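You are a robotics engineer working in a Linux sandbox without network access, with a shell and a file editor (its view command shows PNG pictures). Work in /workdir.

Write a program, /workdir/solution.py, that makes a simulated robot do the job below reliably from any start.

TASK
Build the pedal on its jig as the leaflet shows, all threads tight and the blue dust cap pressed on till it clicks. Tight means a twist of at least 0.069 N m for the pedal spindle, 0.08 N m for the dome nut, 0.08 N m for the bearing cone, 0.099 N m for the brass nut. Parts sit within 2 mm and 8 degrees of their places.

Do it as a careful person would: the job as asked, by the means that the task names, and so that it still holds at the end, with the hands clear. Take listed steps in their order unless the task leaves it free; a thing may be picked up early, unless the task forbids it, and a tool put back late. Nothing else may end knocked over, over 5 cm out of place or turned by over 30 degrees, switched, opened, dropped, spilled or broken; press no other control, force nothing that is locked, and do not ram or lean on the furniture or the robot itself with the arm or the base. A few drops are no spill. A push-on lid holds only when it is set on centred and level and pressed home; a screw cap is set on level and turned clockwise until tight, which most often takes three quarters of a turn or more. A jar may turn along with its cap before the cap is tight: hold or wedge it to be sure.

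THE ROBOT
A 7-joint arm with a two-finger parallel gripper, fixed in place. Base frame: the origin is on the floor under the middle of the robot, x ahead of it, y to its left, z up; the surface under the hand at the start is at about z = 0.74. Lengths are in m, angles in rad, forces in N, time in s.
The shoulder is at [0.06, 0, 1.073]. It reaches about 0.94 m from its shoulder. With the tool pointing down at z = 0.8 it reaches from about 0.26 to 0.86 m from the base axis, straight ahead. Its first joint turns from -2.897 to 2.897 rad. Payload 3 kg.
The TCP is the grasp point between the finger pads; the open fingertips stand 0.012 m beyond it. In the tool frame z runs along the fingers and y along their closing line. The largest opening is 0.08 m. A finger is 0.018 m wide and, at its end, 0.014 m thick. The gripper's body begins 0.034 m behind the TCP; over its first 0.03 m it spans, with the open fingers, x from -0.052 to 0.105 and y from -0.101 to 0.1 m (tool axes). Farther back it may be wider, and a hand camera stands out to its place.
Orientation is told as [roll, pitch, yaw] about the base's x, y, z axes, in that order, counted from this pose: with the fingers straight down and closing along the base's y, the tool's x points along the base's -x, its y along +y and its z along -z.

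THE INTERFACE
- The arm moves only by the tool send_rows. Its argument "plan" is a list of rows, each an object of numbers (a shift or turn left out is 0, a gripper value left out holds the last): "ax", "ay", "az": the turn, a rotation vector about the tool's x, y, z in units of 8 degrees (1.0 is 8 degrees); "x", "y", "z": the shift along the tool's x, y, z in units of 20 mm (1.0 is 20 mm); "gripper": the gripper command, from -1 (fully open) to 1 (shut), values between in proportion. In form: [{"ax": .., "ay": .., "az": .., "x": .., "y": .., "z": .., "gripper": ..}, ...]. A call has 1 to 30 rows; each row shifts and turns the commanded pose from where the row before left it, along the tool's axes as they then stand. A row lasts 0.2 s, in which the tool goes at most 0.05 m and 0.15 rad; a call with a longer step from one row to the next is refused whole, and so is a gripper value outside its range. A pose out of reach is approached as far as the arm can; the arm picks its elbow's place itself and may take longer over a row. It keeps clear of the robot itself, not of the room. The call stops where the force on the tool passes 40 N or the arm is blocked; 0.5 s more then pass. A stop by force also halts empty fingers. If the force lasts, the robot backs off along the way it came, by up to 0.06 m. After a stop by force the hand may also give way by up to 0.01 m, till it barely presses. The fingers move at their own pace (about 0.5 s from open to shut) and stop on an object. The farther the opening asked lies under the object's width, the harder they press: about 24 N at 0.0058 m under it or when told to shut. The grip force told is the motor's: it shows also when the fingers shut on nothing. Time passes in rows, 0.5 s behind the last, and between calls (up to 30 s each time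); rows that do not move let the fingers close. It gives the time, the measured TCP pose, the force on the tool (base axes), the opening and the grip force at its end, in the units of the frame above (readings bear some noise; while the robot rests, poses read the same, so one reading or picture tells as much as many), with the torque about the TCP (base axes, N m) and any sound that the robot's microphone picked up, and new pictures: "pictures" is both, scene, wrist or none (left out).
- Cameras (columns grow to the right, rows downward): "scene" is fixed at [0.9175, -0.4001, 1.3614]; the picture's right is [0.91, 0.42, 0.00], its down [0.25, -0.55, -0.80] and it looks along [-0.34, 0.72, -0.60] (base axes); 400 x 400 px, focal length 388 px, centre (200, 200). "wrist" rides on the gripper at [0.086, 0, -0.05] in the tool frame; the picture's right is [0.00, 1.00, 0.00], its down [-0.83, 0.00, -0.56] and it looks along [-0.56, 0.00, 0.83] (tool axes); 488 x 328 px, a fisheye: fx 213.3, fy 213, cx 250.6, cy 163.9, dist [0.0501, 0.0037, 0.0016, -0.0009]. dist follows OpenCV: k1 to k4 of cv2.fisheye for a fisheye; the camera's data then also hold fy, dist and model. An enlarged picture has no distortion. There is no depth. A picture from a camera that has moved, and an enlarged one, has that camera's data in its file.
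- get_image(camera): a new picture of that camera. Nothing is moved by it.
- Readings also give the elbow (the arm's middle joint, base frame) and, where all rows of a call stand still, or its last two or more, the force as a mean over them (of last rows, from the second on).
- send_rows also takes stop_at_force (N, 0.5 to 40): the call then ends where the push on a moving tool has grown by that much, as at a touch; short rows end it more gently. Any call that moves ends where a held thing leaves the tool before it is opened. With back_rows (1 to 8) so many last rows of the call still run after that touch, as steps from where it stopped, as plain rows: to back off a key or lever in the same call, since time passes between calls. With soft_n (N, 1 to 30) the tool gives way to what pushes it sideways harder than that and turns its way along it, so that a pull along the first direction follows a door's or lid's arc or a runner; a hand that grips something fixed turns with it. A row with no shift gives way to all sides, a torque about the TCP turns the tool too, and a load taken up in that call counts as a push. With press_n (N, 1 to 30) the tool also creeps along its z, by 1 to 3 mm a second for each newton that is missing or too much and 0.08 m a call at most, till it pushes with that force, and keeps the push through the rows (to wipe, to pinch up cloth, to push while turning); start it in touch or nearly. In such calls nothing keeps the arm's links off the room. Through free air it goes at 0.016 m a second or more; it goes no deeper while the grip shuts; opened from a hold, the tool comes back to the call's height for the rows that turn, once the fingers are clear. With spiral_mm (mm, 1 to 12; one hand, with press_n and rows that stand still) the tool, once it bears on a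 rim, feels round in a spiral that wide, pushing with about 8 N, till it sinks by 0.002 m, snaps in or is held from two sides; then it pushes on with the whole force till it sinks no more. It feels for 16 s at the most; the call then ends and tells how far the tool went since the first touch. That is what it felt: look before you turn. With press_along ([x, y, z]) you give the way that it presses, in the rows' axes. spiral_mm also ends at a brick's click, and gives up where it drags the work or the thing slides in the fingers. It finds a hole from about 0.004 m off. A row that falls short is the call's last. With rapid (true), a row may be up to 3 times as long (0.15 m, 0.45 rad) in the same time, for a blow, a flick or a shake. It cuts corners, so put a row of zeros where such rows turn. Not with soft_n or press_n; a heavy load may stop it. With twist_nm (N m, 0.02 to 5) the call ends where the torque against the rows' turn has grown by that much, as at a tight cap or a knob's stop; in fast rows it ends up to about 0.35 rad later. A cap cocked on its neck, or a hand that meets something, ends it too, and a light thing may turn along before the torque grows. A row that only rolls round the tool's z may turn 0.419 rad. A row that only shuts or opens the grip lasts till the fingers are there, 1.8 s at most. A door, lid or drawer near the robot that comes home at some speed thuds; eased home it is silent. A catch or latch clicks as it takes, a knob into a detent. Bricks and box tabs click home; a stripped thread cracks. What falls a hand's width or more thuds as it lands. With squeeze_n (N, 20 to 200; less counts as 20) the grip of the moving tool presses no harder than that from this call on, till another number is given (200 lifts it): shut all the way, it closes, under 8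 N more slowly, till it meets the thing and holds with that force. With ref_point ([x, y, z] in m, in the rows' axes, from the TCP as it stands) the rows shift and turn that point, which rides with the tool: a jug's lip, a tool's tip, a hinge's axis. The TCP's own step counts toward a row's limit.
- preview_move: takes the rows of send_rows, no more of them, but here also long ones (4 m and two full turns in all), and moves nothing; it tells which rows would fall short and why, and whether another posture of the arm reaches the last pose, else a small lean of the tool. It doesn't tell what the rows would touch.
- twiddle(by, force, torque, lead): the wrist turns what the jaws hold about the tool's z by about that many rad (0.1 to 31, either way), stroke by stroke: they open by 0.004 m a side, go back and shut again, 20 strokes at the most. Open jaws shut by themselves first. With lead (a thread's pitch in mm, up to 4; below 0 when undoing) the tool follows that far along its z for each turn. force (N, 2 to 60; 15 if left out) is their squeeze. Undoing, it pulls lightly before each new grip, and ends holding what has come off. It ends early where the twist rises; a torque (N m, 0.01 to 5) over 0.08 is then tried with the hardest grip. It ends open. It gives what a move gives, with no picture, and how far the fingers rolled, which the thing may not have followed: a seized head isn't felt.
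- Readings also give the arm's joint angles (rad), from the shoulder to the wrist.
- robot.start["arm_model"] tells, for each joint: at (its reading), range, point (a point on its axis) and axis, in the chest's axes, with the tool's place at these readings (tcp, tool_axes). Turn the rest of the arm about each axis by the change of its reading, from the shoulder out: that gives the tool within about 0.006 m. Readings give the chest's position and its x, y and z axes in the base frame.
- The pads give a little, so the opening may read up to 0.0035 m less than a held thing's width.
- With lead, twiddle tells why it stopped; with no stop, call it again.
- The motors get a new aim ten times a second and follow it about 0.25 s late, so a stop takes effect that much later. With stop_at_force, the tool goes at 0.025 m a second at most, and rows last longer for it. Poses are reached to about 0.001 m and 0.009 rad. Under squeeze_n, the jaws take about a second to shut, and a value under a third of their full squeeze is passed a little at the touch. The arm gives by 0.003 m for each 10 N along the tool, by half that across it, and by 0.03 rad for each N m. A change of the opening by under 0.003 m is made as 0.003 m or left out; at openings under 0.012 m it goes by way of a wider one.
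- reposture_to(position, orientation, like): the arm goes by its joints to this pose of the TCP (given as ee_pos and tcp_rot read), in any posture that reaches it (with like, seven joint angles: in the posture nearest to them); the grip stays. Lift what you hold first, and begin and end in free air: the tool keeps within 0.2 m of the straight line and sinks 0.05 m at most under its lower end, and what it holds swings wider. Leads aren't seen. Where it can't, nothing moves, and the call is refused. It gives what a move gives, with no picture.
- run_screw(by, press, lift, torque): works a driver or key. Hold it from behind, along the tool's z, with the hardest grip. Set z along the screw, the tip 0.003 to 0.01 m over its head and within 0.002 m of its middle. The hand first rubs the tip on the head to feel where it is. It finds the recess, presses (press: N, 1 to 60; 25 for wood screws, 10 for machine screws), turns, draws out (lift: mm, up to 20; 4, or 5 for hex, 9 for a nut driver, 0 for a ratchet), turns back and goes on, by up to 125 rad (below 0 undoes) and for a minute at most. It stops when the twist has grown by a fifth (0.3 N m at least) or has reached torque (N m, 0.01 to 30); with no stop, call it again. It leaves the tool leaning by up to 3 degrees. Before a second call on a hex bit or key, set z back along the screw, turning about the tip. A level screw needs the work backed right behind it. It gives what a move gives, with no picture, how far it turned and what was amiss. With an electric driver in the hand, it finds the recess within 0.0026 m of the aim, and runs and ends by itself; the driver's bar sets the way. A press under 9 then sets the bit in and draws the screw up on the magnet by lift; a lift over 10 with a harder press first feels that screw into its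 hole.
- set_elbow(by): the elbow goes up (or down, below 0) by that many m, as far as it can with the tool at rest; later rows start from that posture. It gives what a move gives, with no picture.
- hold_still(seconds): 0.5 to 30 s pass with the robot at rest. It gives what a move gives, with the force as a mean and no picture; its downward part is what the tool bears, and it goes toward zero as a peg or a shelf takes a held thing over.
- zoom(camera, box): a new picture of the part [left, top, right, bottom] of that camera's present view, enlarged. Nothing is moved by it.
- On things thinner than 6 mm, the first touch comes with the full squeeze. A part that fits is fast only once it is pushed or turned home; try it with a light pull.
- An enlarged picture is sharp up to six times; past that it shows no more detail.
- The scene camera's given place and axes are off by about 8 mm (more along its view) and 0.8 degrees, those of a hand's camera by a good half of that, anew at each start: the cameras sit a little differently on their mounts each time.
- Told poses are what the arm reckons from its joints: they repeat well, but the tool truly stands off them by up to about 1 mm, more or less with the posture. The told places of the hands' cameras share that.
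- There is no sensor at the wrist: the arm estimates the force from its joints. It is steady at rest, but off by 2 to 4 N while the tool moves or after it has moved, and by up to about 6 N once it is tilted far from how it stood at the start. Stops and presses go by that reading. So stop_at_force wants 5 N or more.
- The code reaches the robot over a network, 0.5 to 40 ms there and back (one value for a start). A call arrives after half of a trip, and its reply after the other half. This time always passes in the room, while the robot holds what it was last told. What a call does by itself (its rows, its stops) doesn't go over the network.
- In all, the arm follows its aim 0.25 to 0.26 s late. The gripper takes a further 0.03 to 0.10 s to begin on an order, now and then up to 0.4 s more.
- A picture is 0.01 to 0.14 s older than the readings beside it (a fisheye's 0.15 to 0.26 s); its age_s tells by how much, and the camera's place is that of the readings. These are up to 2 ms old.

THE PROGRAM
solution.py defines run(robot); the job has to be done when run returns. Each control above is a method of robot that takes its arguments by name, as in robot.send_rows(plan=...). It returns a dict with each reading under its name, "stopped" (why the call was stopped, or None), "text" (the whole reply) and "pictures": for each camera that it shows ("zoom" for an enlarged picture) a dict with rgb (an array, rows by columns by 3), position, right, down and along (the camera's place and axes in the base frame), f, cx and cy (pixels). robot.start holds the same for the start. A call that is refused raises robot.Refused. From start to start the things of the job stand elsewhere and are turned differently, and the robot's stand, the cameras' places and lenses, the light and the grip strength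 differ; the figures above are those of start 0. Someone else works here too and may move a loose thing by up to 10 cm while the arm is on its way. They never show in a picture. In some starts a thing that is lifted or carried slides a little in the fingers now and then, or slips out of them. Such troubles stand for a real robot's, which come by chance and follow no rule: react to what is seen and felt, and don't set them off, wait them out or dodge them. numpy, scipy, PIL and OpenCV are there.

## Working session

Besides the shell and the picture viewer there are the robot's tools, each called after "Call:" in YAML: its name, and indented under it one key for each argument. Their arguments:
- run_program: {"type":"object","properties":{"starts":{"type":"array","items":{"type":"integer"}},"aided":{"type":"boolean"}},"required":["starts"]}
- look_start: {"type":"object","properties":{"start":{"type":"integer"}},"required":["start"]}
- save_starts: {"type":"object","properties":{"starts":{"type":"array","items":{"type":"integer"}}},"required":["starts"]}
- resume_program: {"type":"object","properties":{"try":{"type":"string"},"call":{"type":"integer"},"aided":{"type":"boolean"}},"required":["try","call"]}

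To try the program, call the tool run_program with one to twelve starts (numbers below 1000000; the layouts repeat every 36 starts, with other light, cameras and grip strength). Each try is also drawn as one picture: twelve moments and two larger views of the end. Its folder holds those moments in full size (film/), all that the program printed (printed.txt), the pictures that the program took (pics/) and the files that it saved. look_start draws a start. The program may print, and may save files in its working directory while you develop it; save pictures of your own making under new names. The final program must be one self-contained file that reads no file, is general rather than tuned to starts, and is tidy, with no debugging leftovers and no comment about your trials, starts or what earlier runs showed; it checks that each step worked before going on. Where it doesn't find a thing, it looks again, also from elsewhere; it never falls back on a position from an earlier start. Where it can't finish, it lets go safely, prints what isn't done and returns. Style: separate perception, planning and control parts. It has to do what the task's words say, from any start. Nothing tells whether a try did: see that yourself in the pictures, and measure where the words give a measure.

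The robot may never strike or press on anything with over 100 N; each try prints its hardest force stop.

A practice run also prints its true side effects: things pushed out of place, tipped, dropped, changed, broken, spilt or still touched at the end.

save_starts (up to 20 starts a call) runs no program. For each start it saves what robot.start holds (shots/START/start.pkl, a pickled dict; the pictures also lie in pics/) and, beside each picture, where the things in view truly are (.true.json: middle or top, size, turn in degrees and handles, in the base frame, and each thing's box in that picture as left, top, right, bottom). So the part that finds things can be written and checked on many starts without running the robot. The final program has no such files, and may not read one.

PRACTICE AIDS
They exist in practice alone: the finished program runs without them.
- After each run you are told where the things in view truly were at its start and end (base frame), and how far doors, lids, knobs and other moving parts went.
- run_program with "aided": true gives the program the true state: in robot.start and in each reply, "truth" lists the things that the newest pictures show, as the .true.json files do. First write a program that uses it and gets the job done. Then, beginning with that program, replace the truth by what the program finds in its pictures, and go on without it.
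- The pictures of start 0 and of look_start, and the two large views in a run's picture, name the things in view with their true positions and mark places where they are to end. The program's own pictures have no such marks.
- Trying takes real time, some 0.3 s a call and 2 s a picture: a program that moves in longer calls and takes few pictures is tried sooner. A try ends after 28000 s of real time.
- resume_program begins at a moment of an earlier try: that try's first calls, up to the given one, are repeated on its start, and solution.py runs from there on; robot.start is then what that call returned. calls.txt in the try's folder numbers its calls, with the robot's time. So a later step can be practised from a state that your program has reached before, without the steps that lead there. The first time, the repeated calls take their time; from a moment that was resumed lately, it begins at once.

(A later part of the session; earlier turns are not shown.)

```bash
cd /workdir; cat src/32_fit.py src/38_close.py
```

```text
def robust(residuals, reach):
    return 1 / (1 + (residuals / (0.35 * reach)) ** 2) ** 2


def measure_edges(view, shape, pose, reach, others=(), raw=False):
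    """Compares the shape's edges with the picture's.

    Gives for each edge point its place, the direction in which a shift would show, how far
    along that the picture's edge lies (metres) and how much that edge can be trusted.
    """
    if raw:
        points, tangents = shape.edges[:, :3], shape.edges[:, 3:]
        keep = view.inside(view.project(pose(points)))
        points, tangents = points[keep], tangents[keep]
    else:
        points, tangents = visible_contour(view, shape, pose, others)
    if len(points) < 4:
        return None
    points = pose(points)
    pixels, normals = image_normals(view, points, tangents @ pose.R.T)
    gradient = np.stack([((view.project(points + 1e-5 * e) - pixels) * normals).sum(1) for e in (X, Y, Z)], 1)
    scale = np.linalg.norm(gradient, axis=1) / 1e-5
    offset, strength = find_edges(view, pixels, normals, max(1.5, reach * np.median(scale)))
    return points, unit(gradient), offset / scale, edge_weight(strength), 1 / np.median(scale)


def fit_pose(shape, pose, views, spread, others=(), reaches=(3, 2, 1.3, 0.8, 0.5, 0.35), prior=None,
             axes=None, pivot=None, slack=0.15 * MM):
    """Moves a pose until the shape's edges lie on those of the pictures.

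    `spread` holds the prior's deviations (three in mm, three in degrees) along `axes`, and
    `pivot` is the point of the shape that they refer to. Each view may be off by `slack`.
    """
    prior = prior or pose
    axes = np.eye(3) if axes is None else axes
    pivot = shape.centre if pivot is None else pivot
    frame = np.kron(np.eye(2), axes)
    stiffness = frame @ np.diag(1 / (np.array(spread) * np.repeat([MM, DEG], 3)) ** 2) @ frame.T
    for reach in np.array(reaches) * MM:
        centre = pose(pivot)
        found = [m for m in (measure_edges(view, shape, pose, reach, others) for view in views) if m]
        drift = np.r_[centre - prior(pivot), rotvec(pose.R @ prior.R.T)]
        jacobians = [np.hstack([m[1], np.cross(m[0] - centre, m[1])]) for m in found]
        step, shifts = np.zeros(6), np.zeros((len(found), 3))
        for rounds in range(6):
            H, g, blocks = stiffness.copy(), -stiffness @ drift, []
            for (_, _, offset, trust, pixel), J, shift in zip(found, jacobians, shifts):
                width = max(reach, 1.5 * pixel) * (2 if rounds == 0 else 1)
                noise = max(0.5 * pixel, 0.06 * MM, 0.12 * reach)
                w = trust * robust(offset - J @ step - J[:, :3] @ shift, width) * min(1, 60 / len(J)) / noise ** 2
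                Hv, gv = J.T @ (J * w[:, None]), J.T @ (w * offset)
                inverse = np.linalg.inv(Hv[:3, :3] + np.eye(3) / slack ** 2)
                H += Hv - Hv[:, :3] @ inverse @ Hv[:3]
                g += gv - Hv[:, :3] @ inverse @ gv[:3]
                blocks.append((inverse, Hv, gv))
            step = np.linalg.solve(H, g)
            shifts = np.array([inverse @ (gv[:3] - Hv[:3] @ step) for inverse, Hv, gv in blocks]).reshape(-1, 3)
        pose = pose.turned(step[3:], centre).shifted(step[:3])
    return pose


def edge_hits(view, shape, pose, others):
    """For each visible edge point, how well the picture confirms it (0 to 1) and the direction across it."""
    found = measure_edges(view, shape, pose, 0.8 * MM, others)
    if found is None:
        return np.zeros(0), np.zeros((0, 3))
    _, ways, offset, trust, pixel = found
    return np.minimum(1, 2.5 * trust) * np.exp(-0.5 * (offset / max(0.3 * MM, 0.7 * pixel)) ** 2), ways


def edge_support(shape, pose, views, others=()):
    """The share of the shape's visible edges that the pictures confirm, and how many were tried.

    Edges of each direction have a say, so that one long straight edge proves little.
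    """
    good, total = np.zeros((2, len(views), 4))
    for i, view in enumerate(views):
        hits, ways = edge_hits(view, shape, pose, others)
        across = ways @ view.pose.R[:, :2] @ [1, 1j]
        bins = np.round((np.angle(across) - np.angle(np.sum(across ** 2)) / 2) * 4 / math.pi).astype(int) % 4
        good[i], total[i] = np.bincount(bins, hits, 4), np.bincount(bins, minlength=4)
    return np.sum(good / np.sqrt(np.maximum(total, 1))) / max(np.sqrt(total).sum(), 1), total.sum()


class Calibration:
    """How the wrist camera truly sits on the hand, and the offsets of the joints' readings."""

    PRIOR = np.r_[4 * MM, 4 * MM, 6 * MM, [0.6 * DEG] * 3, [0.001] * 5]

    def __init__(self, kinematics):
        self.kinematics = kinematics
        self.values = np.zeros(11)

    @property
    def camera(self):
        return Pose(self.values[:3], rot(self.values[3:6]))

    def arm(self, joints):
        """The transform from the told frame to the true one in this posture."""
        points, axes = self.kinematics.axes(joints)
        turns = axes[1:6] * self.values[6:, None]
        return Pose(np.cross(points[1:6], turns).sum(0), rot(turns.sum(0)))

    def apply(self, view):
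        view.pose = self.arm(view.joints) @ view.told @ self.camera @ view.swivel
        back = (CAMERA_MOUNT @ self.camera @ view.swivel).inv()
        view.tool = view.pose @ back
        view.hand = [(PALM, back)] + [(FINGERS[s], back @ Pose(s * view.opening / 2 * Y)) for s in FINGERS]

    def solve(self, jig, jig_views, finger_views):
        """Fits the calibration and the jig's pose to views of the jig and of the fingers."""
        rows = []
        for view in jig_views:
            matcher = Matcher(JIG, [view], jig(JIG.shape.centre), 0.02, 2 * MM)
            shift = matcher.best(jig, 1.5 * MM * lattice(13, 13, 0))[1].p - jig.p
            found = measure_edges(view, JIG.shape, jig, MM)
            if found:
                points, ways, _, trust, pixel = found
                rows.append(self._rows(view, (points, ways, ways @ shift, np.ones_like(trust), pixel), jig, 20 * MM))
        level = jig.p[2]
        jig = self._adjust(jig, rows, 20 * MM, level)
        for i, reach in enumerate(np.array([3, 2, 1.3, 0.8, 1.5, 1, 0.7, 0.5, 0.35, 0.3]) * MM):
            rows = []
            for view in jig_views + finger_views * (i > 3):
                self.apply(view)
                of_jig = any(view is v for v in jig_views)
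                targets = [(JIG.shape, jig)] if of_jig else [(s, view.pose @ p) for s, p in view.hand[1:]]
                for shape, pose in targets:
                    found = measure_edges(view, shape, pose, reach, raw=not of_jig)
                    if found:
                        rows.append(self._rows(view, found, jig if of_jig else None, reach))
            jig = self._adjust(jig, rows, reach, level)
        for view in jig_views + finger_views:
            self.apply(view)
        return jig

    def _adjust(self, jig, rows, reach, level):
        stiffness = np.diag(1 / np.r_[self.PRIOR, 20 * MM, 20 * MM, MM, 0.1] ** 2)
        step, shifts = np.zeros(15), np.zeros((len(rows), 3))
        for rounds in range(6):
            H, g, blocks = stiffness.copy(), -stiffness @ np.r_[self.values, 0, 0, jig.p[2] - level, 0], []
            for (J, S, offset, weight, slack), shift in zip(rows, shifts):
                w = weight * robust(offset - J @ step - S @ shift, reach * (2 if rounds == 0 else 1))
                cross = S.T @ (J * w[:, None])
                inverse = np.linalg.inv(S.T @ (S * w[:, None]) + np.eye(3) / slack ** 2)
                own = S.T @ (w * offset)
                H += J.T @ (J * w[:, None]) - cross.T @ inverse @ cross
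                g += J.T @ (w * offset) - cross.T @ inverse @ own
                blocks.append((inverse, cross, own))
            step = np.linalg.solve(H, g)
            shifts = np.array([inverse @ (own - cross @ step) for inverse, cross, own in blocks])
        self.values += step[:11]
        return jig.turned(step[14] * Z).shifted(step[11:14])

    def _rows(self, view, found, jig, reach):
        points, ways, offset, trust, pixel = found
        J = np.zeros((len(points), 15))
        J[:, :3] = -ways @ view.pose.R
        J[:, 3:6] = -np.cross(points - view.pose.p, ways) @ view.pose.R
        if jig is not None:
            for k, (point, axis) in enumerate(list(zip(*self.kinematics.axes(view.joints)))[1:6]):
                J[:, 6 + k] = -np.cross(points - point, ways) @ axis
            J[:, 11:14] = ways
            J[:, 14] = np.cross(points - jig.p, ways)[:, 2]
        weight = trust * min(1, 60 / len(points)) / max(0.5 * pixel, 0.06 * MM, 0.12 * reach) ** 2
        return J, ways, offset, weight, (0.05 if jig is None else 0.15) * MM


class Eye:
    """Takes calibrated pictures."""

    def __init__(self, robot, arm):
        self.robot, self.arm = robot, arm
        self.calibration = arm.calibration
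        picture = (robot.start.get('pictures') or {}).get('wrist')
        self.lens = View(picture or robot.get_image(camera='wrist')['pictures']['wrist'])
        self.gains = self._white_balance(self.lens)

    def _white_balance(self, view):
        """The gains for red, green and blue that make the fingers' flanks grey."""
        flanks = np.array([(x * MM, side * (self.arm.opening / 2 + 11 * MM), z * MM)
                           for side in FINGERS for x in range(0, 8) for z in range(-19, -10)])
        pixels = view.project((view.pose @ CAMERA_MOUNT.inv())(flanks))
        levels = np.log(sample(view.rgb, pixels[None])[0] + 1.0)
        return np.exp(np.median(levels.mean(1, keepdims=True) - levels, 0))

    def _wrap(self, picture):
        view = View({**picture, 'rgb': cv2.transform(np.ascontiguousarray(picture['rgb']), np.diag(self.gains))})
        view.joints, view.opening = self.arm.joints, self.arm.opening
        self.calibration.apply(view)
        return view

    def camera_at(self, tool):
        return tool @ CAMERA_MOUNT @ self.calibration.camera

    def wide(self):
        self.arm.settle()
        return self._wrap(self.robot.get_image(camera='wrist')['pictures']['wrist'])

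    def window(self, points, tool):
        """The square of the wide picture that holds the points, or None if they lie outside it."""
        pixels = self.lens.project(np.atleast_2d(points), self.camera_at(tool))
        low, high = np.maximum(pixels.min(0), 0), np.minimum(pixels.max(0), self.lens.size)
        if (high < low).any():
            return None
        half = np.clip((high - low).max() / 2, 28, 125)
        centre = np.clip((low + high) / 2, half, self.lens.size - half)
        return [float(x) for x in (*(centre - half), *(centre + half))]

    def close(self, points, margin=6 * MM):
        """An enlarged picture of the points and their surroundings, or None if they are out of view."""
        self.arm.settle()
        around = margin * np.vstack([np.eye(3), -np.eye(3)])
        window = self.window((np.atleast_2d(points)[:, None] + around).reshape(-1, 3), self.arm.pose)
        if window is None:
            return None
        view = self._wrap(self.robot.zoom(camera='wrist', box=window)['pictures']['zoom'])
        self.arm.sighted(view.tool)
        return view

    def panorama(self, frame, span, pixel=0.5 * MM):
        """Joins enlarged pictures into one that looks straight down on a rectangle of the bench."""
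        wide = self.wide()
        eye, R = wide.pose.p, frame.R * [1, -1, -1]
        size = np.round(np.array(span) / pixel).astype(int)
        centre = size / 2 - ((frame.p - eye) @ R)[:2] / pixel
        total = np.zeros((size[1], size[0], 4), np.float32)
        view = View(dict(rgb=total[..., :3], position=eye, right=R[:, 0], down=R[:, 1], along=R[:, 2],
                         f=(eye[2] - frame.p[2]) / pixel, cx=centre[0], cy=centre[1]))
        cuts = [steps(length, 0.31) * n for length, n in zip(span, size)]
        for xs, ys in itertools.product(*[zip(cut, cut[1:]) for cut in cuts]):
            corners = np.array(list(itertools.product(xs, ys)))
            tile = self.close(view.on_level(corners, frame.p[2]), 12 * MM)
            if tile is None:
                continue
            probes = np.stack(np.meshgrid(*[np.linspace(10, n - 10, 30) for n in tile.size]), -1)
            seen = wide.project(tile.pose.p + tile.rays(probes))
            gains = sample(wide.rgb, seen).sum(2) / (sample(tile.rgb, probes).sum(2) + 1.0)
            fade = [np.clip(np.minimum(np.arange(n), np.arange(n)[::-1]) / 40, 0, 1) for n in tile.size[::-1]]
            layer = np.dstack([tile.rgb * np.median(gains), np.ones(tile.size[::-1])]) * np.outer(*fade)[..., None]
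            source = tile.project(view.on_level(corners, frame.p[2]))
            warp = cv2.getPerspectiveTransform(np.float32(source - 0.5), np.float32(corners - 0.5))
            total += cv2.warpPerspective(layer.astype(np.float32), warp, tuple(map(int, size)))
        view.rgb = np.clip(total[..., :3] / np.maximum(total[..., 3:], 1e-6), 0, 255).astype(np.uint8)
        view.told, view.joints, view.opening = wide.told, wide.joints, wide.opening
        view.swivel = wide.pose.inv() @ view.pose
        self.calibration.apply(view)
        return view


FINE = (1.5, 1, 0.7, 0.5, 0.35)     # mm within which edges are sought, round by round
DOUBT = 0.09    # by how much an unexpected pose has to fit better than the expected one


def polish(world, part, pose, views):
    """Refines a part's pose, taking it to rest flat on something unless the views speak against that.

    Gives the likeness, the pose and whether it is plain that the part rests so.
    """
    others, shape = world.bodies([part]), part.shape
    turn, lift = 0.4 if part.kind.keyed and world.on_peg(part) else 8, 0.8 if len(views) > 1 else 0.1
    free, lead = fit_pose(shape, pose, views, (2, 2, 2, 5, 5, 8), others, FINE), math.inf
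    if part.kind.marks:
        pose, lead = likeliest_flip(part.kind.marks, free, views, others)
        free = fit_pose(shape, pose, views, (2, 2, 2, 5, 5, 8), others, FINE)
    results = [(likeness(part.kind, free, views, others)[0] - DOUBT, free, False)]
    for guess in (pose, free):
        flat = world.settled(part, guess, views[-1].pose.p - guess(shape.centre))
        if flat:
            flat = fit_pose(shape, flat, views, (2, 2, lift, 0.2, 0.2, turn), others, FINE)
            results.append((likeness(part.kind, flat, views, others)[0], flat, lead > 11))
    return max(results, key=rating)


def likeliest_flip(marks, pose, views, others):
    """Of the four poses that fill the same box, the one whose marks are best confirmed, and its lead."""
    flips = [pose @ Pose().turned(math.pi * axis, marks.centre) for axis in (0 * X, X, Y, Z)]
    evidence = [sum((edge_hits(view, marks, flip, others)[0] - 0.45).sum() for view in views) for flip in flips]
    return flips[np.argmax(evidence)], np.diff(sorted(evidence))[-1]


def examine(world, part, views, hints=(), doubts=0):
    """Finds a part in near views of the place where it was, farther off with each doubt; gives what `polish` gives."""
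    guesses, found, eye = [part.pose], [part.pose, *hints], views[0].pose.p
    if world.on_peg(part, 0.03):
        found += [world.peg(part), find_on_peg(world, part, views)[1]]
    if not world.on_peg(part):
        guesses += resting_poses(part.kind, eye, unit(part.centre - eye), world)
    match = search(part.kind, views, guesses, (5 + 7 * doubts) * MM, world.bodies([part]))[1]
    found.append(match)
    if not part.kind.reversible:
        turn = math.pi / 2 * match.R[:, 2] if part.kind.marks else math.pi * unit(np.cross(match.R[:, 2], X + Z))
        found.append(world.settled(part, match.turned(turn, match(part.shape.centre))))
    return max((polish(world, part, pose, views) for pose in filter(None, found)), key=rating)


def measure_hold(kind, grip, views, others):
    """How a part sits in the jaws now, given the grip that they had on it."""
    tool, contact, shape = views[0].tool, grip.contact, kind.shape.squeezed(grip.hold.R[1], 1 - kind.give)
    expected, across = tool @ grip.hold, tool.R[:, 1]
    aside = unit(np.cross(across, expected(contact) - views[0].pose.p))
    away = np.cross(aside, across)

    def fitted(pose, spread):
        pose = fit_pose(shape, pose, views, spread, others, FINE, expected, np.c_[aside, across, away], contact)
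        return edge_support(shape, pose, views, others)[0], pose

    firm = fitted(expected, (0.45, 0.15, 0.1, 0.5, 0.3 if kind.soft else 1.2, 0.5))
    matcher = Matcher(kind, views[:1], expected(shape.centre), 0.02, max(MM, shape.radius / 40), others)
    slides = (matcher.step * lattice(int(0.009 / matcher.step), 0, int(0.013 / matcher.step)) + 0.006 * Z) @ tool.R.T
    tilted = [expected.turned(angle * DEG * across, expected(contact)) for angle in range(-45, 46, 3)]
    match = max((matcher.best(pose, slides) for pose in tilted), key=rating)[1]
    guesses = [pose.shifted(depth * MM * away) for pose in (match, firm[1]) for depth in (-2.5, 0, 2.5)]
    guesses += [expected.shifted(slide * MM * tool.R[:, 2]) for slide in range(-3, 22, 3)]
    slid = max((fitted(guess, (4, 0.15, 3, 0.5, 15, 0.5)) for guess in guesses), key=rating)
    return tool.inv() @ (slid if slid[0] > firm[0] + DOUBT * (2 if kind.soft else 1) else firm)[1]


def measure_seat(world, step, views, others):
    """How well near views show the mouth of a step's mate, and the step's entry pose as it shows there."""
    mate, seat = world.mate(step), world.seat(step, step.entry)
    mouth = mate.pose.inv() @ seat
    start = world.nominal(STEPS[step.mate]) if step.rocks else mate.pose
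    play = 1.5 * MM * (lattice(int(2 * step.sway), 1, 0) @ seat.R.T if step.rocks else lattice(0, 0, 0))
    spread = (step.sway, 1, 0.05, 0.3, 0.3, 3 if step.rocks else 0.1)
    starts = [start @ Pose(R=rot(angle * DEG * Z)) for angle in {-step.swivel, 0, step.swivel}]
    fits = [fit_pose(mate.shape, pose.shifted(shift), views, spread, others, FINE, axes=seat.R, pivot=mouth.p)
            for pose in starts for shift in play]
    support, seen = max(((edge_support(mate.shape, pose, views, others)[0], pose) for pose in fits), key=rating)
    seen = (seen if support > LIKELY else start) @ mouth
    return support, upright([*seen.p[:2], seat.p[2]], seen.yaw)


def find_in_line(world, part, step, views, expected):
    """Looks for a part on the line of its seat: upright at about the expected height, unless the views
    speak against that. Gives the likeness and the pose."""
    kind, shape, others, seat = part.kind, part.shape, world.bodies([part]), world.seat(step, expected)
    yaws = [Pose(R=rot(angle * DEG * Z)) for angle in ((0, 15, 30, 45) if kind.period == 60 else (0,))]

    def fitted(pose, spread):
        pose = fit_pose(shape, pose, views, spread, others, FINE)
        return likeness(kind, pose, views, others)[0], pose

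    if step.thread or step.snaps:
        slack = 0.5 if step.rocks and len(views) > 1 else 0.1
        near = [fitted(seat.shifted(rise * MM * Z) @ yaw, (slack, slack, 1.5, 0.3, 0.3, 10))
                for yaw in yaws for rise in (-1, 0, 1)]
    else:
        play = MM * (1.5 * lattice(1, 0, 0) if step.x else 0.8 * lattice(1, 1, 0)) @ seat.R.T
        near = [fitted(seat.shifted(shift), (1, 1, 0.03, *[1 if step.x else 0.1] * 2, 5)) for shift in play]
    span = (step.entry + 3 - step.seat) * MM
    matcher = Matcher(kind, views, world.seat(step)(shape.centre) + span / 2 * Z, span, MM, others)
    bases = [world.seat(step).shifted(share * span * Z) @ yaw for share in steps(span, 8 * MM) for yaw in yaws]
    guesses = sorted((matcher.best(base, MM * lattice(3, 3, 4)) for base in bases), key=rating)[-2:]
    far = [fitted(matcher.climb(*guess, 6 * DEG)[1], (1.5, 1.5, 2, 8, 8, 10)) for guess in guesses]
    return max(near + [(score - DOUBT, pose) for score, pose in far if world.height(pose) > step.seat - 1], key=rating)
```

```bash
cd /workdir; cat src/60_arm.py src/62_hand.py; cat dev/c.py dev/mk.sh; cat dev/ed.py
```

```text
# ----------------------------------------------------------------------------------------------
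# Control
# ----------------------------------------------------------------------------------------------


class Trouble(Exception):
    """A step did not go as planned."""


class Arm:
    """Moves the tool to poses of the calibrated frame and keeps the latest readings."""

    def __init__(self, robot):
        self.robot = robot
        self.kinematics = Kinematics(robot.start)
        self.calibration = Calibration(self.kinematics)
        self.sounds = []
        self._read(robot.start)
        self._aim = self._told

    def _read(self, reply):
        self.joints = np.array(reply['joint angles'], float)
        self.opening, self.squeeze = reply['opening'], reply['gripper_force']
        self.sounds += [line for line in reply.get('text', '').splitlines() if line.startswith('heard')]
        self._told = Pose(reply['ee_pos'], Rotation.from_euler('xyz', reply['tcp_rot']).as_matrix() @ DOWN)
        self._error = self.calibration.arm(self.joints)
        self.pose = self._error @ self._told
        self._settled = False
        return reply

    @staticmethod
    def _halt(reply):
        """Why a move has to end: the robot has stopped it, or the arm has touched something."""
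        return reply['stopped'] or next((line for line in reply['text'].splitlines() if 'leant on' in line), None)

    def sighted(self, tool):
        """Takes the tool's pose from the camera's, which is read more finely."""
        self.pose = tool

    @property
    def aim(self):
        return self._error @ self._aim

    def settle(self):
        if not self._settled:
            self.wait(0.5)

    def wait(self, seconds):
        self._read(self.robot.hold_still(seconds=seconds))
        self._settled = True

    def _rows(self, poses):
        rows, last = [], self._aim
        for pose in poses:
            pose = self._error.inv() @ pose
            step = last.inv() @ pose
            values = np.r_[step.p / 0.02, rotvec(step.R) / (8 * DEG)]
            rows.append({k: float(v) for k, v in zip(('x', 'y', 'z', 'ax', 'ay', 'az'), values)})
            last = pose
        return rows, last

    def run(self, poses, openings=(), **options):
        """Passes through the poses; gives the reason if the robot stopped on the way.

        `openings` holds pairs of a pose's number and the opening that the jaws get there.
        """
        for first in range(0, len(poses), 30):
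            rows, last = self._rows(poses[first:first + 30])
            for number, opening in openings:
                if 0 <= number - first < 30:
                    rows[number - first]['gripper'] = float(np.clip(1 - opening / 0.04, -1, 1))
            before = self._aim
            reply = self._read(self.robot.send_rows(plan=rows, **options))
            stopped, self._aim = self._halt(reply), last
            if stopped and "row's line" in stopped:
                way = unit(last.p - before.p)
                self._aim = Pose(last.p + way * ((self._told.p - last.p) @ way), last.R)
            elif stopped:
                self._aim = self._told
            slack = 1 if np.linalg.norm(reply['contact_force']) < 6 else 4
            if np.dot(self._aim.gap(self._told), (1 / (3 * MM), 1 / (2 * DEG))) > slack:
                self._aim = self._told
            if stopped:
                return stopped
        return None

    def move(self, target, step=0.035, turn=0.13, **options):
        return self.run(between(self.aim, target, step, turn), **options)

    def shift(self, by, step=0.01, **options):
        return self.move(self.aim.shifted(by), step, **options)

    def grip(self, opening, **options):
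        self.run([self.aim], [(0, opening)], **options)
        self._settled = True

    def align(self, target, point, fine=False):
        """Moves to the target and corrects the aim until a point of the tool is plumb with its place there.

        The arm moves in whole millimetres; `fine` lets a slight tilt take a point under the TCP the last of the way.
        """
        stopped = self.move(target, 0.01)
        for _ in range(6 if fine else 2):
            self.settle()
            point_now = self.pose(point)
            error, lever = (target(point) - point_now) * [1, 1, 0], self.pose.p[2] - point_now[2]
            tilting = fine and lever > 0.025 and np.linalg.norm(error) < 0.9 * MM
            if stopped or np.linalg.norm(error) < (0.3 if tilting else 0.6) * MM:
                break
            stopped = self.move(self.aim.turned(np.cross(error, Z) / lever)) if tilting else self.shift(error)
        return stopped

    def reposture(self, goal):
        """Turns the joints evenly to a posture, in stages short enough to keep the tool near its course."""
        start = self.joints
        for share in steps(np.abs(goal - start)[:6].max(), 1.3)[1:]:
            joints = start + share * (goal - start)
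            told = self.kinematics.chain(joints)[2]
            angles = Rotation.from_matrix(told.R @ DOWN).as_euler('xyz')
            try:
                reply = self._read(self.robot.reposture_to(position=told.p.tolist(), orientation=angles.tolist(),
                                                           like=joints.tolist()))
            except self.robot.Refused:
                return self._retrace(goal)
            stopped = self._halt(reply)
            self._aim = self._told if stopped else told
            if stopped:
                return stopped
        return None

    def _retrace(self, goal):
        """Leads the tool along the way that it would take if the joints turned evenly to a posture."""
        change, path = goal - self.joints, [self.aim]
        for share in steps(np.abs(change).max(), 0.1)[1:]:
            path += between(path[-1], self.kinematics.chain(self.joints + share * change)[2], 0.035, 0.13)
        return self.run(path[1:])

    def twiddle(self, **options):
        """Gives whether the twist reached the torque asked for."""
        reply = self._read(self.robot.twiddle(**options))
        self._aim = self._told
        return 'rose to the torque' in reply['text']


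class Hand:
    """Travels over the bench, takes parts and lets them go."""

    def __init__(self, arm, planner):
        self.arm, self.planner, self.world = arm, planner, planner.world
        self.part = self.grip = None    # what it holds, and how
        self.peg = None                 # the pose in which that stood on its peg, if it did

    def holds(self, part, width):
        """Whether the jaws are closed on a part of about that width. A soft one may hardly press back."""
        pressing = self.arm.squeeze > 1 or part.kind.soft
        return pressing and max(width - 5.5 * MM, MM) < self.arm.opening < width + 2.2 * MM

    def check(self, stopped=None, may_touch=False):
        """Raises Trouble if the part is gone from the jaws or a move was cut short."""
        if self.part and not self.holds(self.part, self.grip.width):
            self.arm.settle()
        if self.part and ('left the tool' in (stopped or '') or not self.holds(self.part, self.grip.width)):
            name, self.part = self.part.name, None
            raise Trouble(f'the {name} slipped out of the jaws')
        if stopped and not may_touch:
            raise Trouble(stopped)

    def travel(self, goal, joints, opening=None):
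        """Goes to a pose over everything in the way. The planner is told of a goal that was not reached."""
        stopped = self._travel(goal, joints, opening)
        if not stopped and np.dot(self.arm.pose.gap(goal), (1 / (8 * MM), 1 / (5 * DEG))) > 1:
            stopped = 'the arm fell short'
        self.check(stopped, may_touch=True)
        if stopped:
            self.planner.failures.append(goal)
            self.arm.shift(0.02 * Z)
            raise Trouble(stopped)

    def _travel(self, goal, joints, opening):
        """The jaws get their new opening at the top of the way. Gives the reason if the way was cut short."""
        arm, space = self.arm, self.planner.space()
        load = self.part and (self.part.shape, self.grip.hold)
        changes = opening is not None and abs(opening - arm.opening) > 2 * MM
        openings = np.linspace(arm.opening, opening, 3) if changes else [arm.opening]
        up, across, down = space.route(arm.aim, arm.joints, goal, joints, openings, load)
        postures = arm.kinematics.follow(arm.joints, up + across + down)
        fits = functools.partial(space.arm_fits, rearmost=min(REARMOST, arm.joints[1] - 0.1))
        if not postures or np.abs(postures[-1] - joints).max() > 0.6 or not all(map(fits, postures[1::2])):
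            swing = space.swing(arm.aim, arm.joints, goal, joints, openings, load)
            if swing is None:
                return 'there is no way for the arm'
            up, postures, down = swing
            stopped = arm.run(up[1:]) or next(filter(None, map(arm.reposture, postures)), None)
            if stopped:
                return stopped
            up, across, down = [], between(arm.aim, down[0], 0.03, 0.13), down[1:-2] + slowly(down[-3:])
        pause = (up + across or [arm.aim])[-1:] * (4 - len(across) if changes else 0)
        return arm.run(up + across + pause + down, [(len(up), opening)] if changes else [])

    def hover(self, stop, opening=None):
        self.travel(stop.tool.shifted(stop.rise * Z), stop.joints, opening)

    def lower(self, z, force, step=5 * MM):
        """Goes straight down until the TCP is at that height or meets that force; gives how far it is short."""
        start, drop = self.arm.aim, self.arm.pose.p[2] - z
        near, end = (start.shifted(-depth * Z) for depth in (max(drop - 4 * MM, 0), drop))
        path = between(start, near, step, 1) + between(near, end, 1.5 * MM, 1)
        self.check(self.arm.run(path, stop_at_force=force), may_touch=True)
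        return self.arm.pose.p[2] - z

    def rise(self, z):
        self.check(self.arm.shift((z - self.arm.pose.p[2]) * Z, 8 * MM))

    def take(self, part, grip, tool, top):
        """From above a part, goes down to a tool pose, grips the part and lifts it back to the height `top`."""
        arm = self.arm
        self.check(arm.align(tool.shifted((top - tool.p[2]) * Z), grip.hold(grip.contact)))
        if self.lower(tool.p[2], 12) < 2.5 * MM:
            arm.settle()
            before, opening = arm.pose.inv() @ part.pose, arm.opening
            arm.grip(grip.width - 4 * MM if part.kind.soft else 0, squeeze_n=part.kind.squeeze)
            if self.holds(part, grip.width):
                R = turn_onto(before.R @ grip.hold.R[1], Y) @ before.R
                hold = Pose(before(grip.contact) * [1, 0, 1] - R @ grip.contact, R)
                self.peg = part.pose if self.world.on_peg(part, 4 * MM) else None
                self.part, self.grip, part.pose = part, Grip(hold, grip.contact, grip.width), None
                return self.rise(top)
            arm.grip(opening)
        self.planner.failures.append(tool)
        self.rise(top)
        raise Trouble(f'the jaws missed the {part.name}')

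    def bring(self, goal, height, force, leeway=2.5 * MM):
        """Lines the held part up at a height over a pose and lowers it there; gives whether it got there."""
        tool = goal @ self.grip.hold.inv()
        self.check(self.arm.align(tool.shifted(height * Z), self.grip.hold.p, self.part.kind.keyed))
        return self.lower(tool.p[2], force, 3 * MM) < leeway

    def release(self, opening):
        part, self.part = self.part, None
        part.pose = self.arm.pose @ self.grip.hold
        self.arm.grip(opening)

    def stroke(self, drop, opening):
        """Grips what is between the jaws, turns it clockwise while sinking a little, lets go and turns back."""
        start, shares = self.arm.aim, np.arange(1, 6) / 5
        forth = [start @ Pose(share * drop * Z, rot(share * SWEEP * Z)) for share in shares]
        back = [start @ Pose(drop * Z, rot((1 - share) * SWEEP * Z)) for share in shares]
        self.check(self.arm.run([start] + forth + forth[-1:] * 2 + back, [(0, 0), (7, opening)], squeeze_n=20))
import sys; sys.path.insert(0,'/workdir/dev')
from lib import *
_t=open('/workdir/dev/trace.py').read()
exec(_t[:_t.index('ST=')]); exec(_t[_t.index('def ov('):_t.index('def pk(')]); exec(_t[_t.index('def unpk'):_t.index('LAST=99')])
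def cases(run,kind=None,ns=None):
    with open(f'/workdir/runs/{run}/cases.pkl','rb') as f:
        while True:
            try: c=pickle.load(f)
            except Exception: return
            if (kind is None or c['kind']==kind) and (ns is None or c['n'] in ns):
                w=restore(World(),c['world']); d={k:unpk(v) for k,v in c.items() if k!='world'}; d['w']=w
                if 'part' in d: d['part']=w.parts[d['part']]
                if 'step' in d: d['step']=STEPS[d['step']]
                yield d
def runs(pre): return sorted(x.split('/')[-1] for x in _g.glob(f'/workdir/runs/{pre}*'))
import glob as _g
#!/bin/bash
# usage: mk.sh 'python line' -> dev solution.py (src + tracing)
cd /workdir
( cat src/*.py; echo; echo "import os,pickle,time,json"; echo "np.set_printoptions(precision=3,suppress=True,linewidth=200)"; sed -n '4,6p' dev/x.py; echo 'N=[0]; T0=time.time(); cv2.setNumThreads(1)'; cat dev/trace.py; echo "$1" ) > solution.py
python3 -m py_compile solution.py && python3 -m pyflakes solution.py 2>/dev/null | head
def sub(f,a,b):
    f='/workdir/'+(f if '/' in f else 'src/'+f+'.py'); s=open(f).read(); assert s.count(a)==1,(f,a,s.count(a)); open(f,'w').write(s.replace(a,b))
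def swap(f,start,end,new):
    f='/workdir/'+(f if '/' in f else 'src/'+f+'.py'); s=open(f).read(); assert s.count(start)==1,(f,start,s.count(start)); a=s.index(start); b=s.index(end,a+1) if end else len(s); open(f,'w').write(s[:a]+new+s[b:])
```

```bash
cd /workdir; cat dev/trace.py; ls runs | tail -15; df -h /workdir | tail -1
```

```text
# dev tracing by monkeypatch: log.txt, overlays o*.jpg, cases.pkl, state snapshots
def jf(w,p): 
    if p is None: return 'None'
    q=w.jig.pose.inv()@p if w.jig.pose else p
    return '(%.1f %.1f %.1f y%.1f t%.1f)'%(*(q.p*1e3),q.yaw/DEG,q.tilt/DEG)
ST={'calls':0,'t':0,'b':None}
def tlog(*a): log('%4d %3d'%(ST['t'],ST['calls']),*a)
def jpg(ims,tag):
    N[0]+=1; ims=[cv2.resize(i,(int(400*i.shape[1]/i.shape[0]),400),interpolation=cv2.INTER_AREA) for i in ims]
    cv2.imwrite('o%03d_%s.jpg'%(N[0],tag.replace(' ','_')),np.hstack(ims)[...,::-1],[1,85]); return N[0]
def ov(view,shape,pose,others=()):
    im=view.rgb.copy(); P,_=visible_contour(view,shape,pose,others)
    for u,v in view.project(pose(P)): cv2.circle(im,(int(round((u-.5)*16)),int(round((v-.5)*16))),10,(0,255,0),-1,cv2.LINE_AA,4)
    return im
def pk(x):
    if isinstance(x,Pose): return ('P',x.p,x.R)
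    if isinstance(x,View): return ('V',{k:pk(v) for k,v in x.__dict__.items() if k not in('tone','colours','busy','hand','rgb')},cv2.imencode('.jpg',x.rgb,[1,97])[1])
    if isinstance(x,list): return [pk(v) for v in x]
    return x
def wstate(w): return dict(level=w.level,table=w.table,poses=[pk(t.pose) for t in [w.jig,w.leaflet]+w.boards+w.parts],built=[w.parts.index(p) for p in w.built],cal=ST['b'].arm.calibration.values)
def case(kind,n,**kw):
    with open('cases.pkl','ab') as f: pickle.dump(dict(kind=kind,n=n,world=wstate(ST['b'].world),**{k:pk(v) for k,v in kw.items()}),f)
def wrapf(owner,name):
    def deco(f):
        old=owner[name] if isinstance(owner,dict) else getattr(owner,name)
        new=lambda *a,**k:f(old,*a,**k)
        if isinstance(owner,dict): owner[name]=new
        else: setattr(owner,name,new)
    return deco
G=globals()
STD=('time','ee_pos','tcp_rot','contact_force','ft_torque','opening','gripper_force','joint angles','elbow','chest position','chest axes',"joints allow a turn about the tool's z of",'stops so far','mean force')
class Spy:
    def __init__(s,r): s.r=r; s.start=r.start; s.Refused=r.Refused
    def __getattr__(s,n):
        def f(**k):
            ST['calls']+=1
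            try: r=getattr(s.r,n)(**k)
            except s.Refused as e: tlog('REFUSED',n,e); raise
            ST['t']=r.get('time',ST['t'])
            if n in('send_rows','twiddle','reposture_to'):
                x=[l[:110] for l in r['text'].split('\n') if l.split(':')[0] not in STD and l and not l.startswith('mean force') and (not l.startswith('rows') or 'short' in l)]; ST['F']=r['contact_force']
                if r['stopped'] or n=='twiddle' or any('heard' in l or 'short' in l for l in x): tlog('  *',n,'z%.1f'%((r['ee_pos'][2]-0.74)*1e3),'F',r['contact_force'],'o%.1f'%(r['opening']*1e3),' | '.join(x).replace('the force on the tool changed by as much as was asked; the commanded pose now lies on the ro','TOUCH')[:200])
            return r
        return f
@wrapf(Trouble,'__init__')
def _(old,s,*a): old(s,*a); tlog('TROUBLE',*a,'o%.1f F%.1f'%(ST['b'].arm.opening*1e3,ST['b'].arm.squeeze))
@wrapf(G,'examine')
def _(old,w,part,views,*a):
    p0=part.pose; t=time.process_time(); r=old(w,part,views,*a); n=jpg([ov(v,part.shape,r[1],w.bodies([part])) for v in views],'look_'+part.name)
    case('examine',n,part=w.parts.index(part),views=views,out=r[1])
    tlog(' look #%d'%n,part.name,'s%.2f'%r[0],'flat' if r[2] else 'FREE',jf(w,r[1]),'moved %.1f'%(np.linalg.norm(r[1](part.shape.centre)-part.centre)*1e3),'%.1fs'%(time.process_time()-t)); return r
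@wrapf(Scout,'confirm')
def _(old,s,part,views):
    p0=part.pose; oldp=G['polish']; got=[]
    G['polish']=lambda w,part,pose,views:got.append((views,oldp(w,part,pose,views))) or got[-1][1]
    try: return old(s,part,views)
    finally:
        G['polish']=oldp; w=s.world
        if got:
            vs,r=max(got,key=lambda g:g[1][0]); n=jpg([ov(vs[-1],part.shape,r[1],w.bodies([part]))],'conf_'+part.name); case('confirm',n,part=w.parts.index(part),views=vs,before=p0,out=r[1])
            tlog(' conf #%d'%n,'s%.2f'%r[0],'alone %.2f/%d'%likeness(part.kind,r[1],vs[-1:],w.bodies([part])),'flat' if r[2] else 'FREE',jf(w,r[1]),'d',np.round((r[1](part.shape.centre)-p0(part.shape.centre))*1e3,1))
@wrapf(G,'measure_hold')
def _(old,kind,grip,views,others):
    hold,contact=grip.hold,grip.contact; h=old(kind,grip,views,others); T=views[0].tool; w=ST['b'].world; n=jpg([ov(v,kind.shape,T@h,others) for v in views],'hold_'+ST['b'].hand.part.name)
    case('hold',n,part=w.parts.index(ST['b'].hand.part),step=len(w.built),views=views,hold=hold,contact=contact,width=grip.width,out=h)
    tlog(' hold #%d'%n,'s%.2f'%edge_support(kind.shape,T@h,views,others)[0],'d',np.round((h(contact)-hold(contact))*1e3,2),np.round(rotvec(h.R@hold.R.T)/DEG,1),'o%.1f'%(views[0].opening*1e3)); return h
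@wrapf(G,'measure_seat')
def _(old,w,step,views,others):
    R_=old(w,step,views,others); r=R_[1]; s=w.seat(step,step.entry); m=w.mate(step); p=r@s.inv()@m.pose
    n=jpg([ov(v,m.shape,p,others) for v in views],'seat_'+step.part) if ST['b'].hand.part else 0
    tlog(' seat #%d'%n,'s%.2f'%R_[0],jf(w,r),'was',jf(w,s)); return R_
@wrapf(G,'find_in_line')
def _(old,w,part,step,views,expected):
    t=time.process_time(); r=old(w,part,step,views,expected); n=jpg([ov(v,part.shape,r[1],w.bodies([part])) for v in views],'line_'+part.name)
    case('line',n,part=w.parts.index(part),step=len(w.built),views=views,expected=expected,out=r[1])
    tlog(' line #%d'%n,part.name,'s%.2f'%r[0],jf(w,r[1]),'exp %.1f'%expected,'%.1fs'%(time.process_time()-t)); return r
def pdesc(w,p):
    if p is None: return 'NONE'
    g=p.grip; f=lambda t:'f%d l%d'%(wrap(facing(t)-w.jig.pose.yaw)/DEG,np.sign(-t.R[2,0])*round(lean_of(t)/DEG))
    return 'c%.1f w%.0f pad%s pick %s o%.0f > %s z%.0f o%.0f'%(p.cost,g.width*1e3,np.round(g.hold(g.contact)[::2]*1e3).astype(int),f(p.pick.tool),p.pick.opening*1e3,f(p.place.tool),w.height(p.place.tool@g.hold),p.place.opening*1e3)
for _n in('fitting','transfer','sweep'):
    @wrapf(Planner,_n)
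    def _(old,s,part,*a,_n=_n,**k):
        t=time.process_time(); r=old(s,part,*a,**k)
        if s is ST['b'].planner: tlog(' plan',_n,part.name,pdesc(s.world,r),'%.1fs'%(time.process_time()-t))
        return r
@wrapf(Planner,'drag')
def _(old,s,part):
    t=time.process_time(); r=old(s,part); tlog(' plan drag',part.name,r and ('c%.1f'%r.cost,jf(s.world,r.tool),jf(s.world,r.onward[-1])),'%.1fs'%(time.process_time()-t)); return r
@wrapf(Planner,'awkward')
def _(old,s): r=old(s); tlog('awkward',[p.name for p in r]); return r
@wrapf(Arm,'align')
def _(old,s,T,pt,*a,**k):
    c=ST['calls']; r=old(s,T,pt,*a,**k); tlog(' align',ST['calls']-c,np.round((s.pose(pt)-T(pt))*1e3,1),'%.1fdeg'%(s.pose.gap(T)[1]/DEG)); return r
@wrapf(Hand,'take')
def _(old,s,part,grip,*a):
    old(s,part,grip,*a); tlog(' took o%.1f/%.1f F%.0f'%(s.arm.opening*1e3,grip.width*1e3,s.arm.squeeze),'off',np.round((s.grip.hold(grip.contact)-grip.hold(grip.contact))*1e3,1))
@wrapf(Hand,'lower')
def _(old,s,z,*a):
    r=old(s,z,*a)
    if r>1.2*MM: tlog(' lower short %.1f'%(r*1e3),ST['F'],np.round(s.arm.joints,2))
    return r
@wrapf(Hand,'release')
def _(old,s,o): tlog(' release',jf(s.world,s.arm.pose@s.grip.hold)); old(s,o)
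@wrapf(G,'find_parts')
def _(old,w,views,parts,*a):
    t=time.process_time(); parts=list(parts); old(w,views,parts,*a)
    ims=[]
    for v in views:
        im=v.rgb
        for th in w.known(): 
            v2=copy.copy(v); v2.rgb=im; im=ov(v2,th.shape,th.pose)
        ims.append(im)
    N[0]+=1; cv2.imwrite('o%03d_survey.jpg'%N[0],np.hstack([cv2.resize(i,(i.shape[1]*800//i.shape[0],800),interpolation=cv2.INTER_AREA) for i in ims])[...,::-1]); case('survey',N[0],views=views)
    tlog('survey #%d'%N[0],'%.1fs'%(time.process_time()-t),'; '.join('%s %s'%(p.name,jf(w,p.pose)) for p in parts if not w.on_peg(p)))
@wrapf(Calibration,'solve')
def _(old,s,jig,a,b): r=old(s,jig,a,b); tlog('cal',len(a),'s%.2f'%edge_support(JIG.shape,r,a)[0],fmt(r),np.round(s.values*1e3,1)); return r
@wrapf(Builder,'perform')
def _(old,s,step):
    k=STEPS.index(step)
    if k>=LAST: raise SystemExit
    if not os.path.exists('s%d.pkl'%k): pickle.dump(dict(calls=ST['calls'],world=wstate(s.world),start={k:v for k,v in ST['start'].items() if k in('arm_model','pictures')}),open('s%d.pkl'%k,'wb'))
    tlog('== STEP',k,step.part,'real %d cpu %d'%(time.time()-T0,time.process_time())); return old(s,step)
@wrapf(Builder,'persist')
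def _(old,s,*a):
    try: return old(s,*a)
    except (Trouble,s.refused): raise
    except Exception:
        import traceback; log(traceback.format_exc()); print('CRASH'); raise
@wrapf(Builder,'__init__')
def _(old,s,r): ST['b']=s; old(s,r)
def unpk(x):
    if isinstance(x,tuple) and len(x)==3 and isinstance(x[0],str) and x[0]=='P': return Pose(x[1],x[2])
    if isinstance(x,tuple) and len(x)==3 and isinstance(x[0],str) and x[0]=='V':
        v=View.__new__(View); v.__dict__.update({k:unpk(y) for k,y in x[1].items()}); v.rgb=cv2.imdecode(x[2],1)
        back=v.pose.inv()@v.tool; v.hand=[(PALM,back)]+[(FINGERS[s],back@Pose(s*v.opening/2*Y)) for s in FINGERS]; return v
    if isinstance(x,list): return [unpk(y) for y in x]
    return x
def restore(w,d):
    w.level,w.table=d['level'],d['table']
    for t,p in zip([w.jig,w.leaflet]+w.boards+w.parts,d['poses']): t.pose=unpk(p)
    w.built=[w.parts[i] for i in d['built']]; return w
LAST=99; RESUME=None; DROPS={}
@wrapf(Hand,'travel')
def _(old,s,*a):
    todo=DROPS.get(int(os.getcwd().split('start')[-1]),[]); k=len(s.world.built)
    ST['drop']=bool(s.part and k in todo and s.part.name==STEPS[k].part)
    if ST['drop']: ST['n']=todo.pop(k)
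    return old(s,*a)
@wrapf(Arm,'run')
def _(old,s,poses,openings=(),**k):
    if not (ST.get('drop') and len(poses)>3): return old(s,poses,openings,**k)
    ST['drop']=False; n=min(ST['n'],len(poses)-1)
    old(s,(poses+poses[-1:]*3)[:n+3],[(n,min(s.opening+.012,.08))]); s.grip(0); tlog('INDUCED DROP',jf(ST['b'].world,s.pose))
    return 'the held thing left the tool'
@wrapf(G,'run')
def _(old,robot):
    if RESUME:
        d=pickle.load(open(RESUME,'rb')); ST['calls']=d['calls']
        for k,v in d['start'].items(): robot.start[k]=v
        def build(s):
            restore(s.world,d['world']); s.arm.calibration.values=d['world']['cal']; s.arm._read(robot.start)
            for step in STEPS[len(s.world.built):]: s.persist(functools.partial(s.perform,step),8)
        Builder.build=build
    ST['start']=robot.start
    try: old(Spy(robot))
    except SystemExit: pass
    except Exception:
        import traceback; log(traceback.format_exc()); print('CRASH')
    import resource; tlog('END real %d cpu %d rss %d'%(time.time()-T0,time.process_time(),resource.getrusage(0).ru_maxrss/1000))
044_start35
044_start56
044_start60
049_start1025
049_start1035
049_start1066
049_start1076
049_start288
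049_start290
049_start292
049_start295
049_start308
049_start312
049_start313
049_start34
/dev/vda        252G  9.2G   72G  12% /
```

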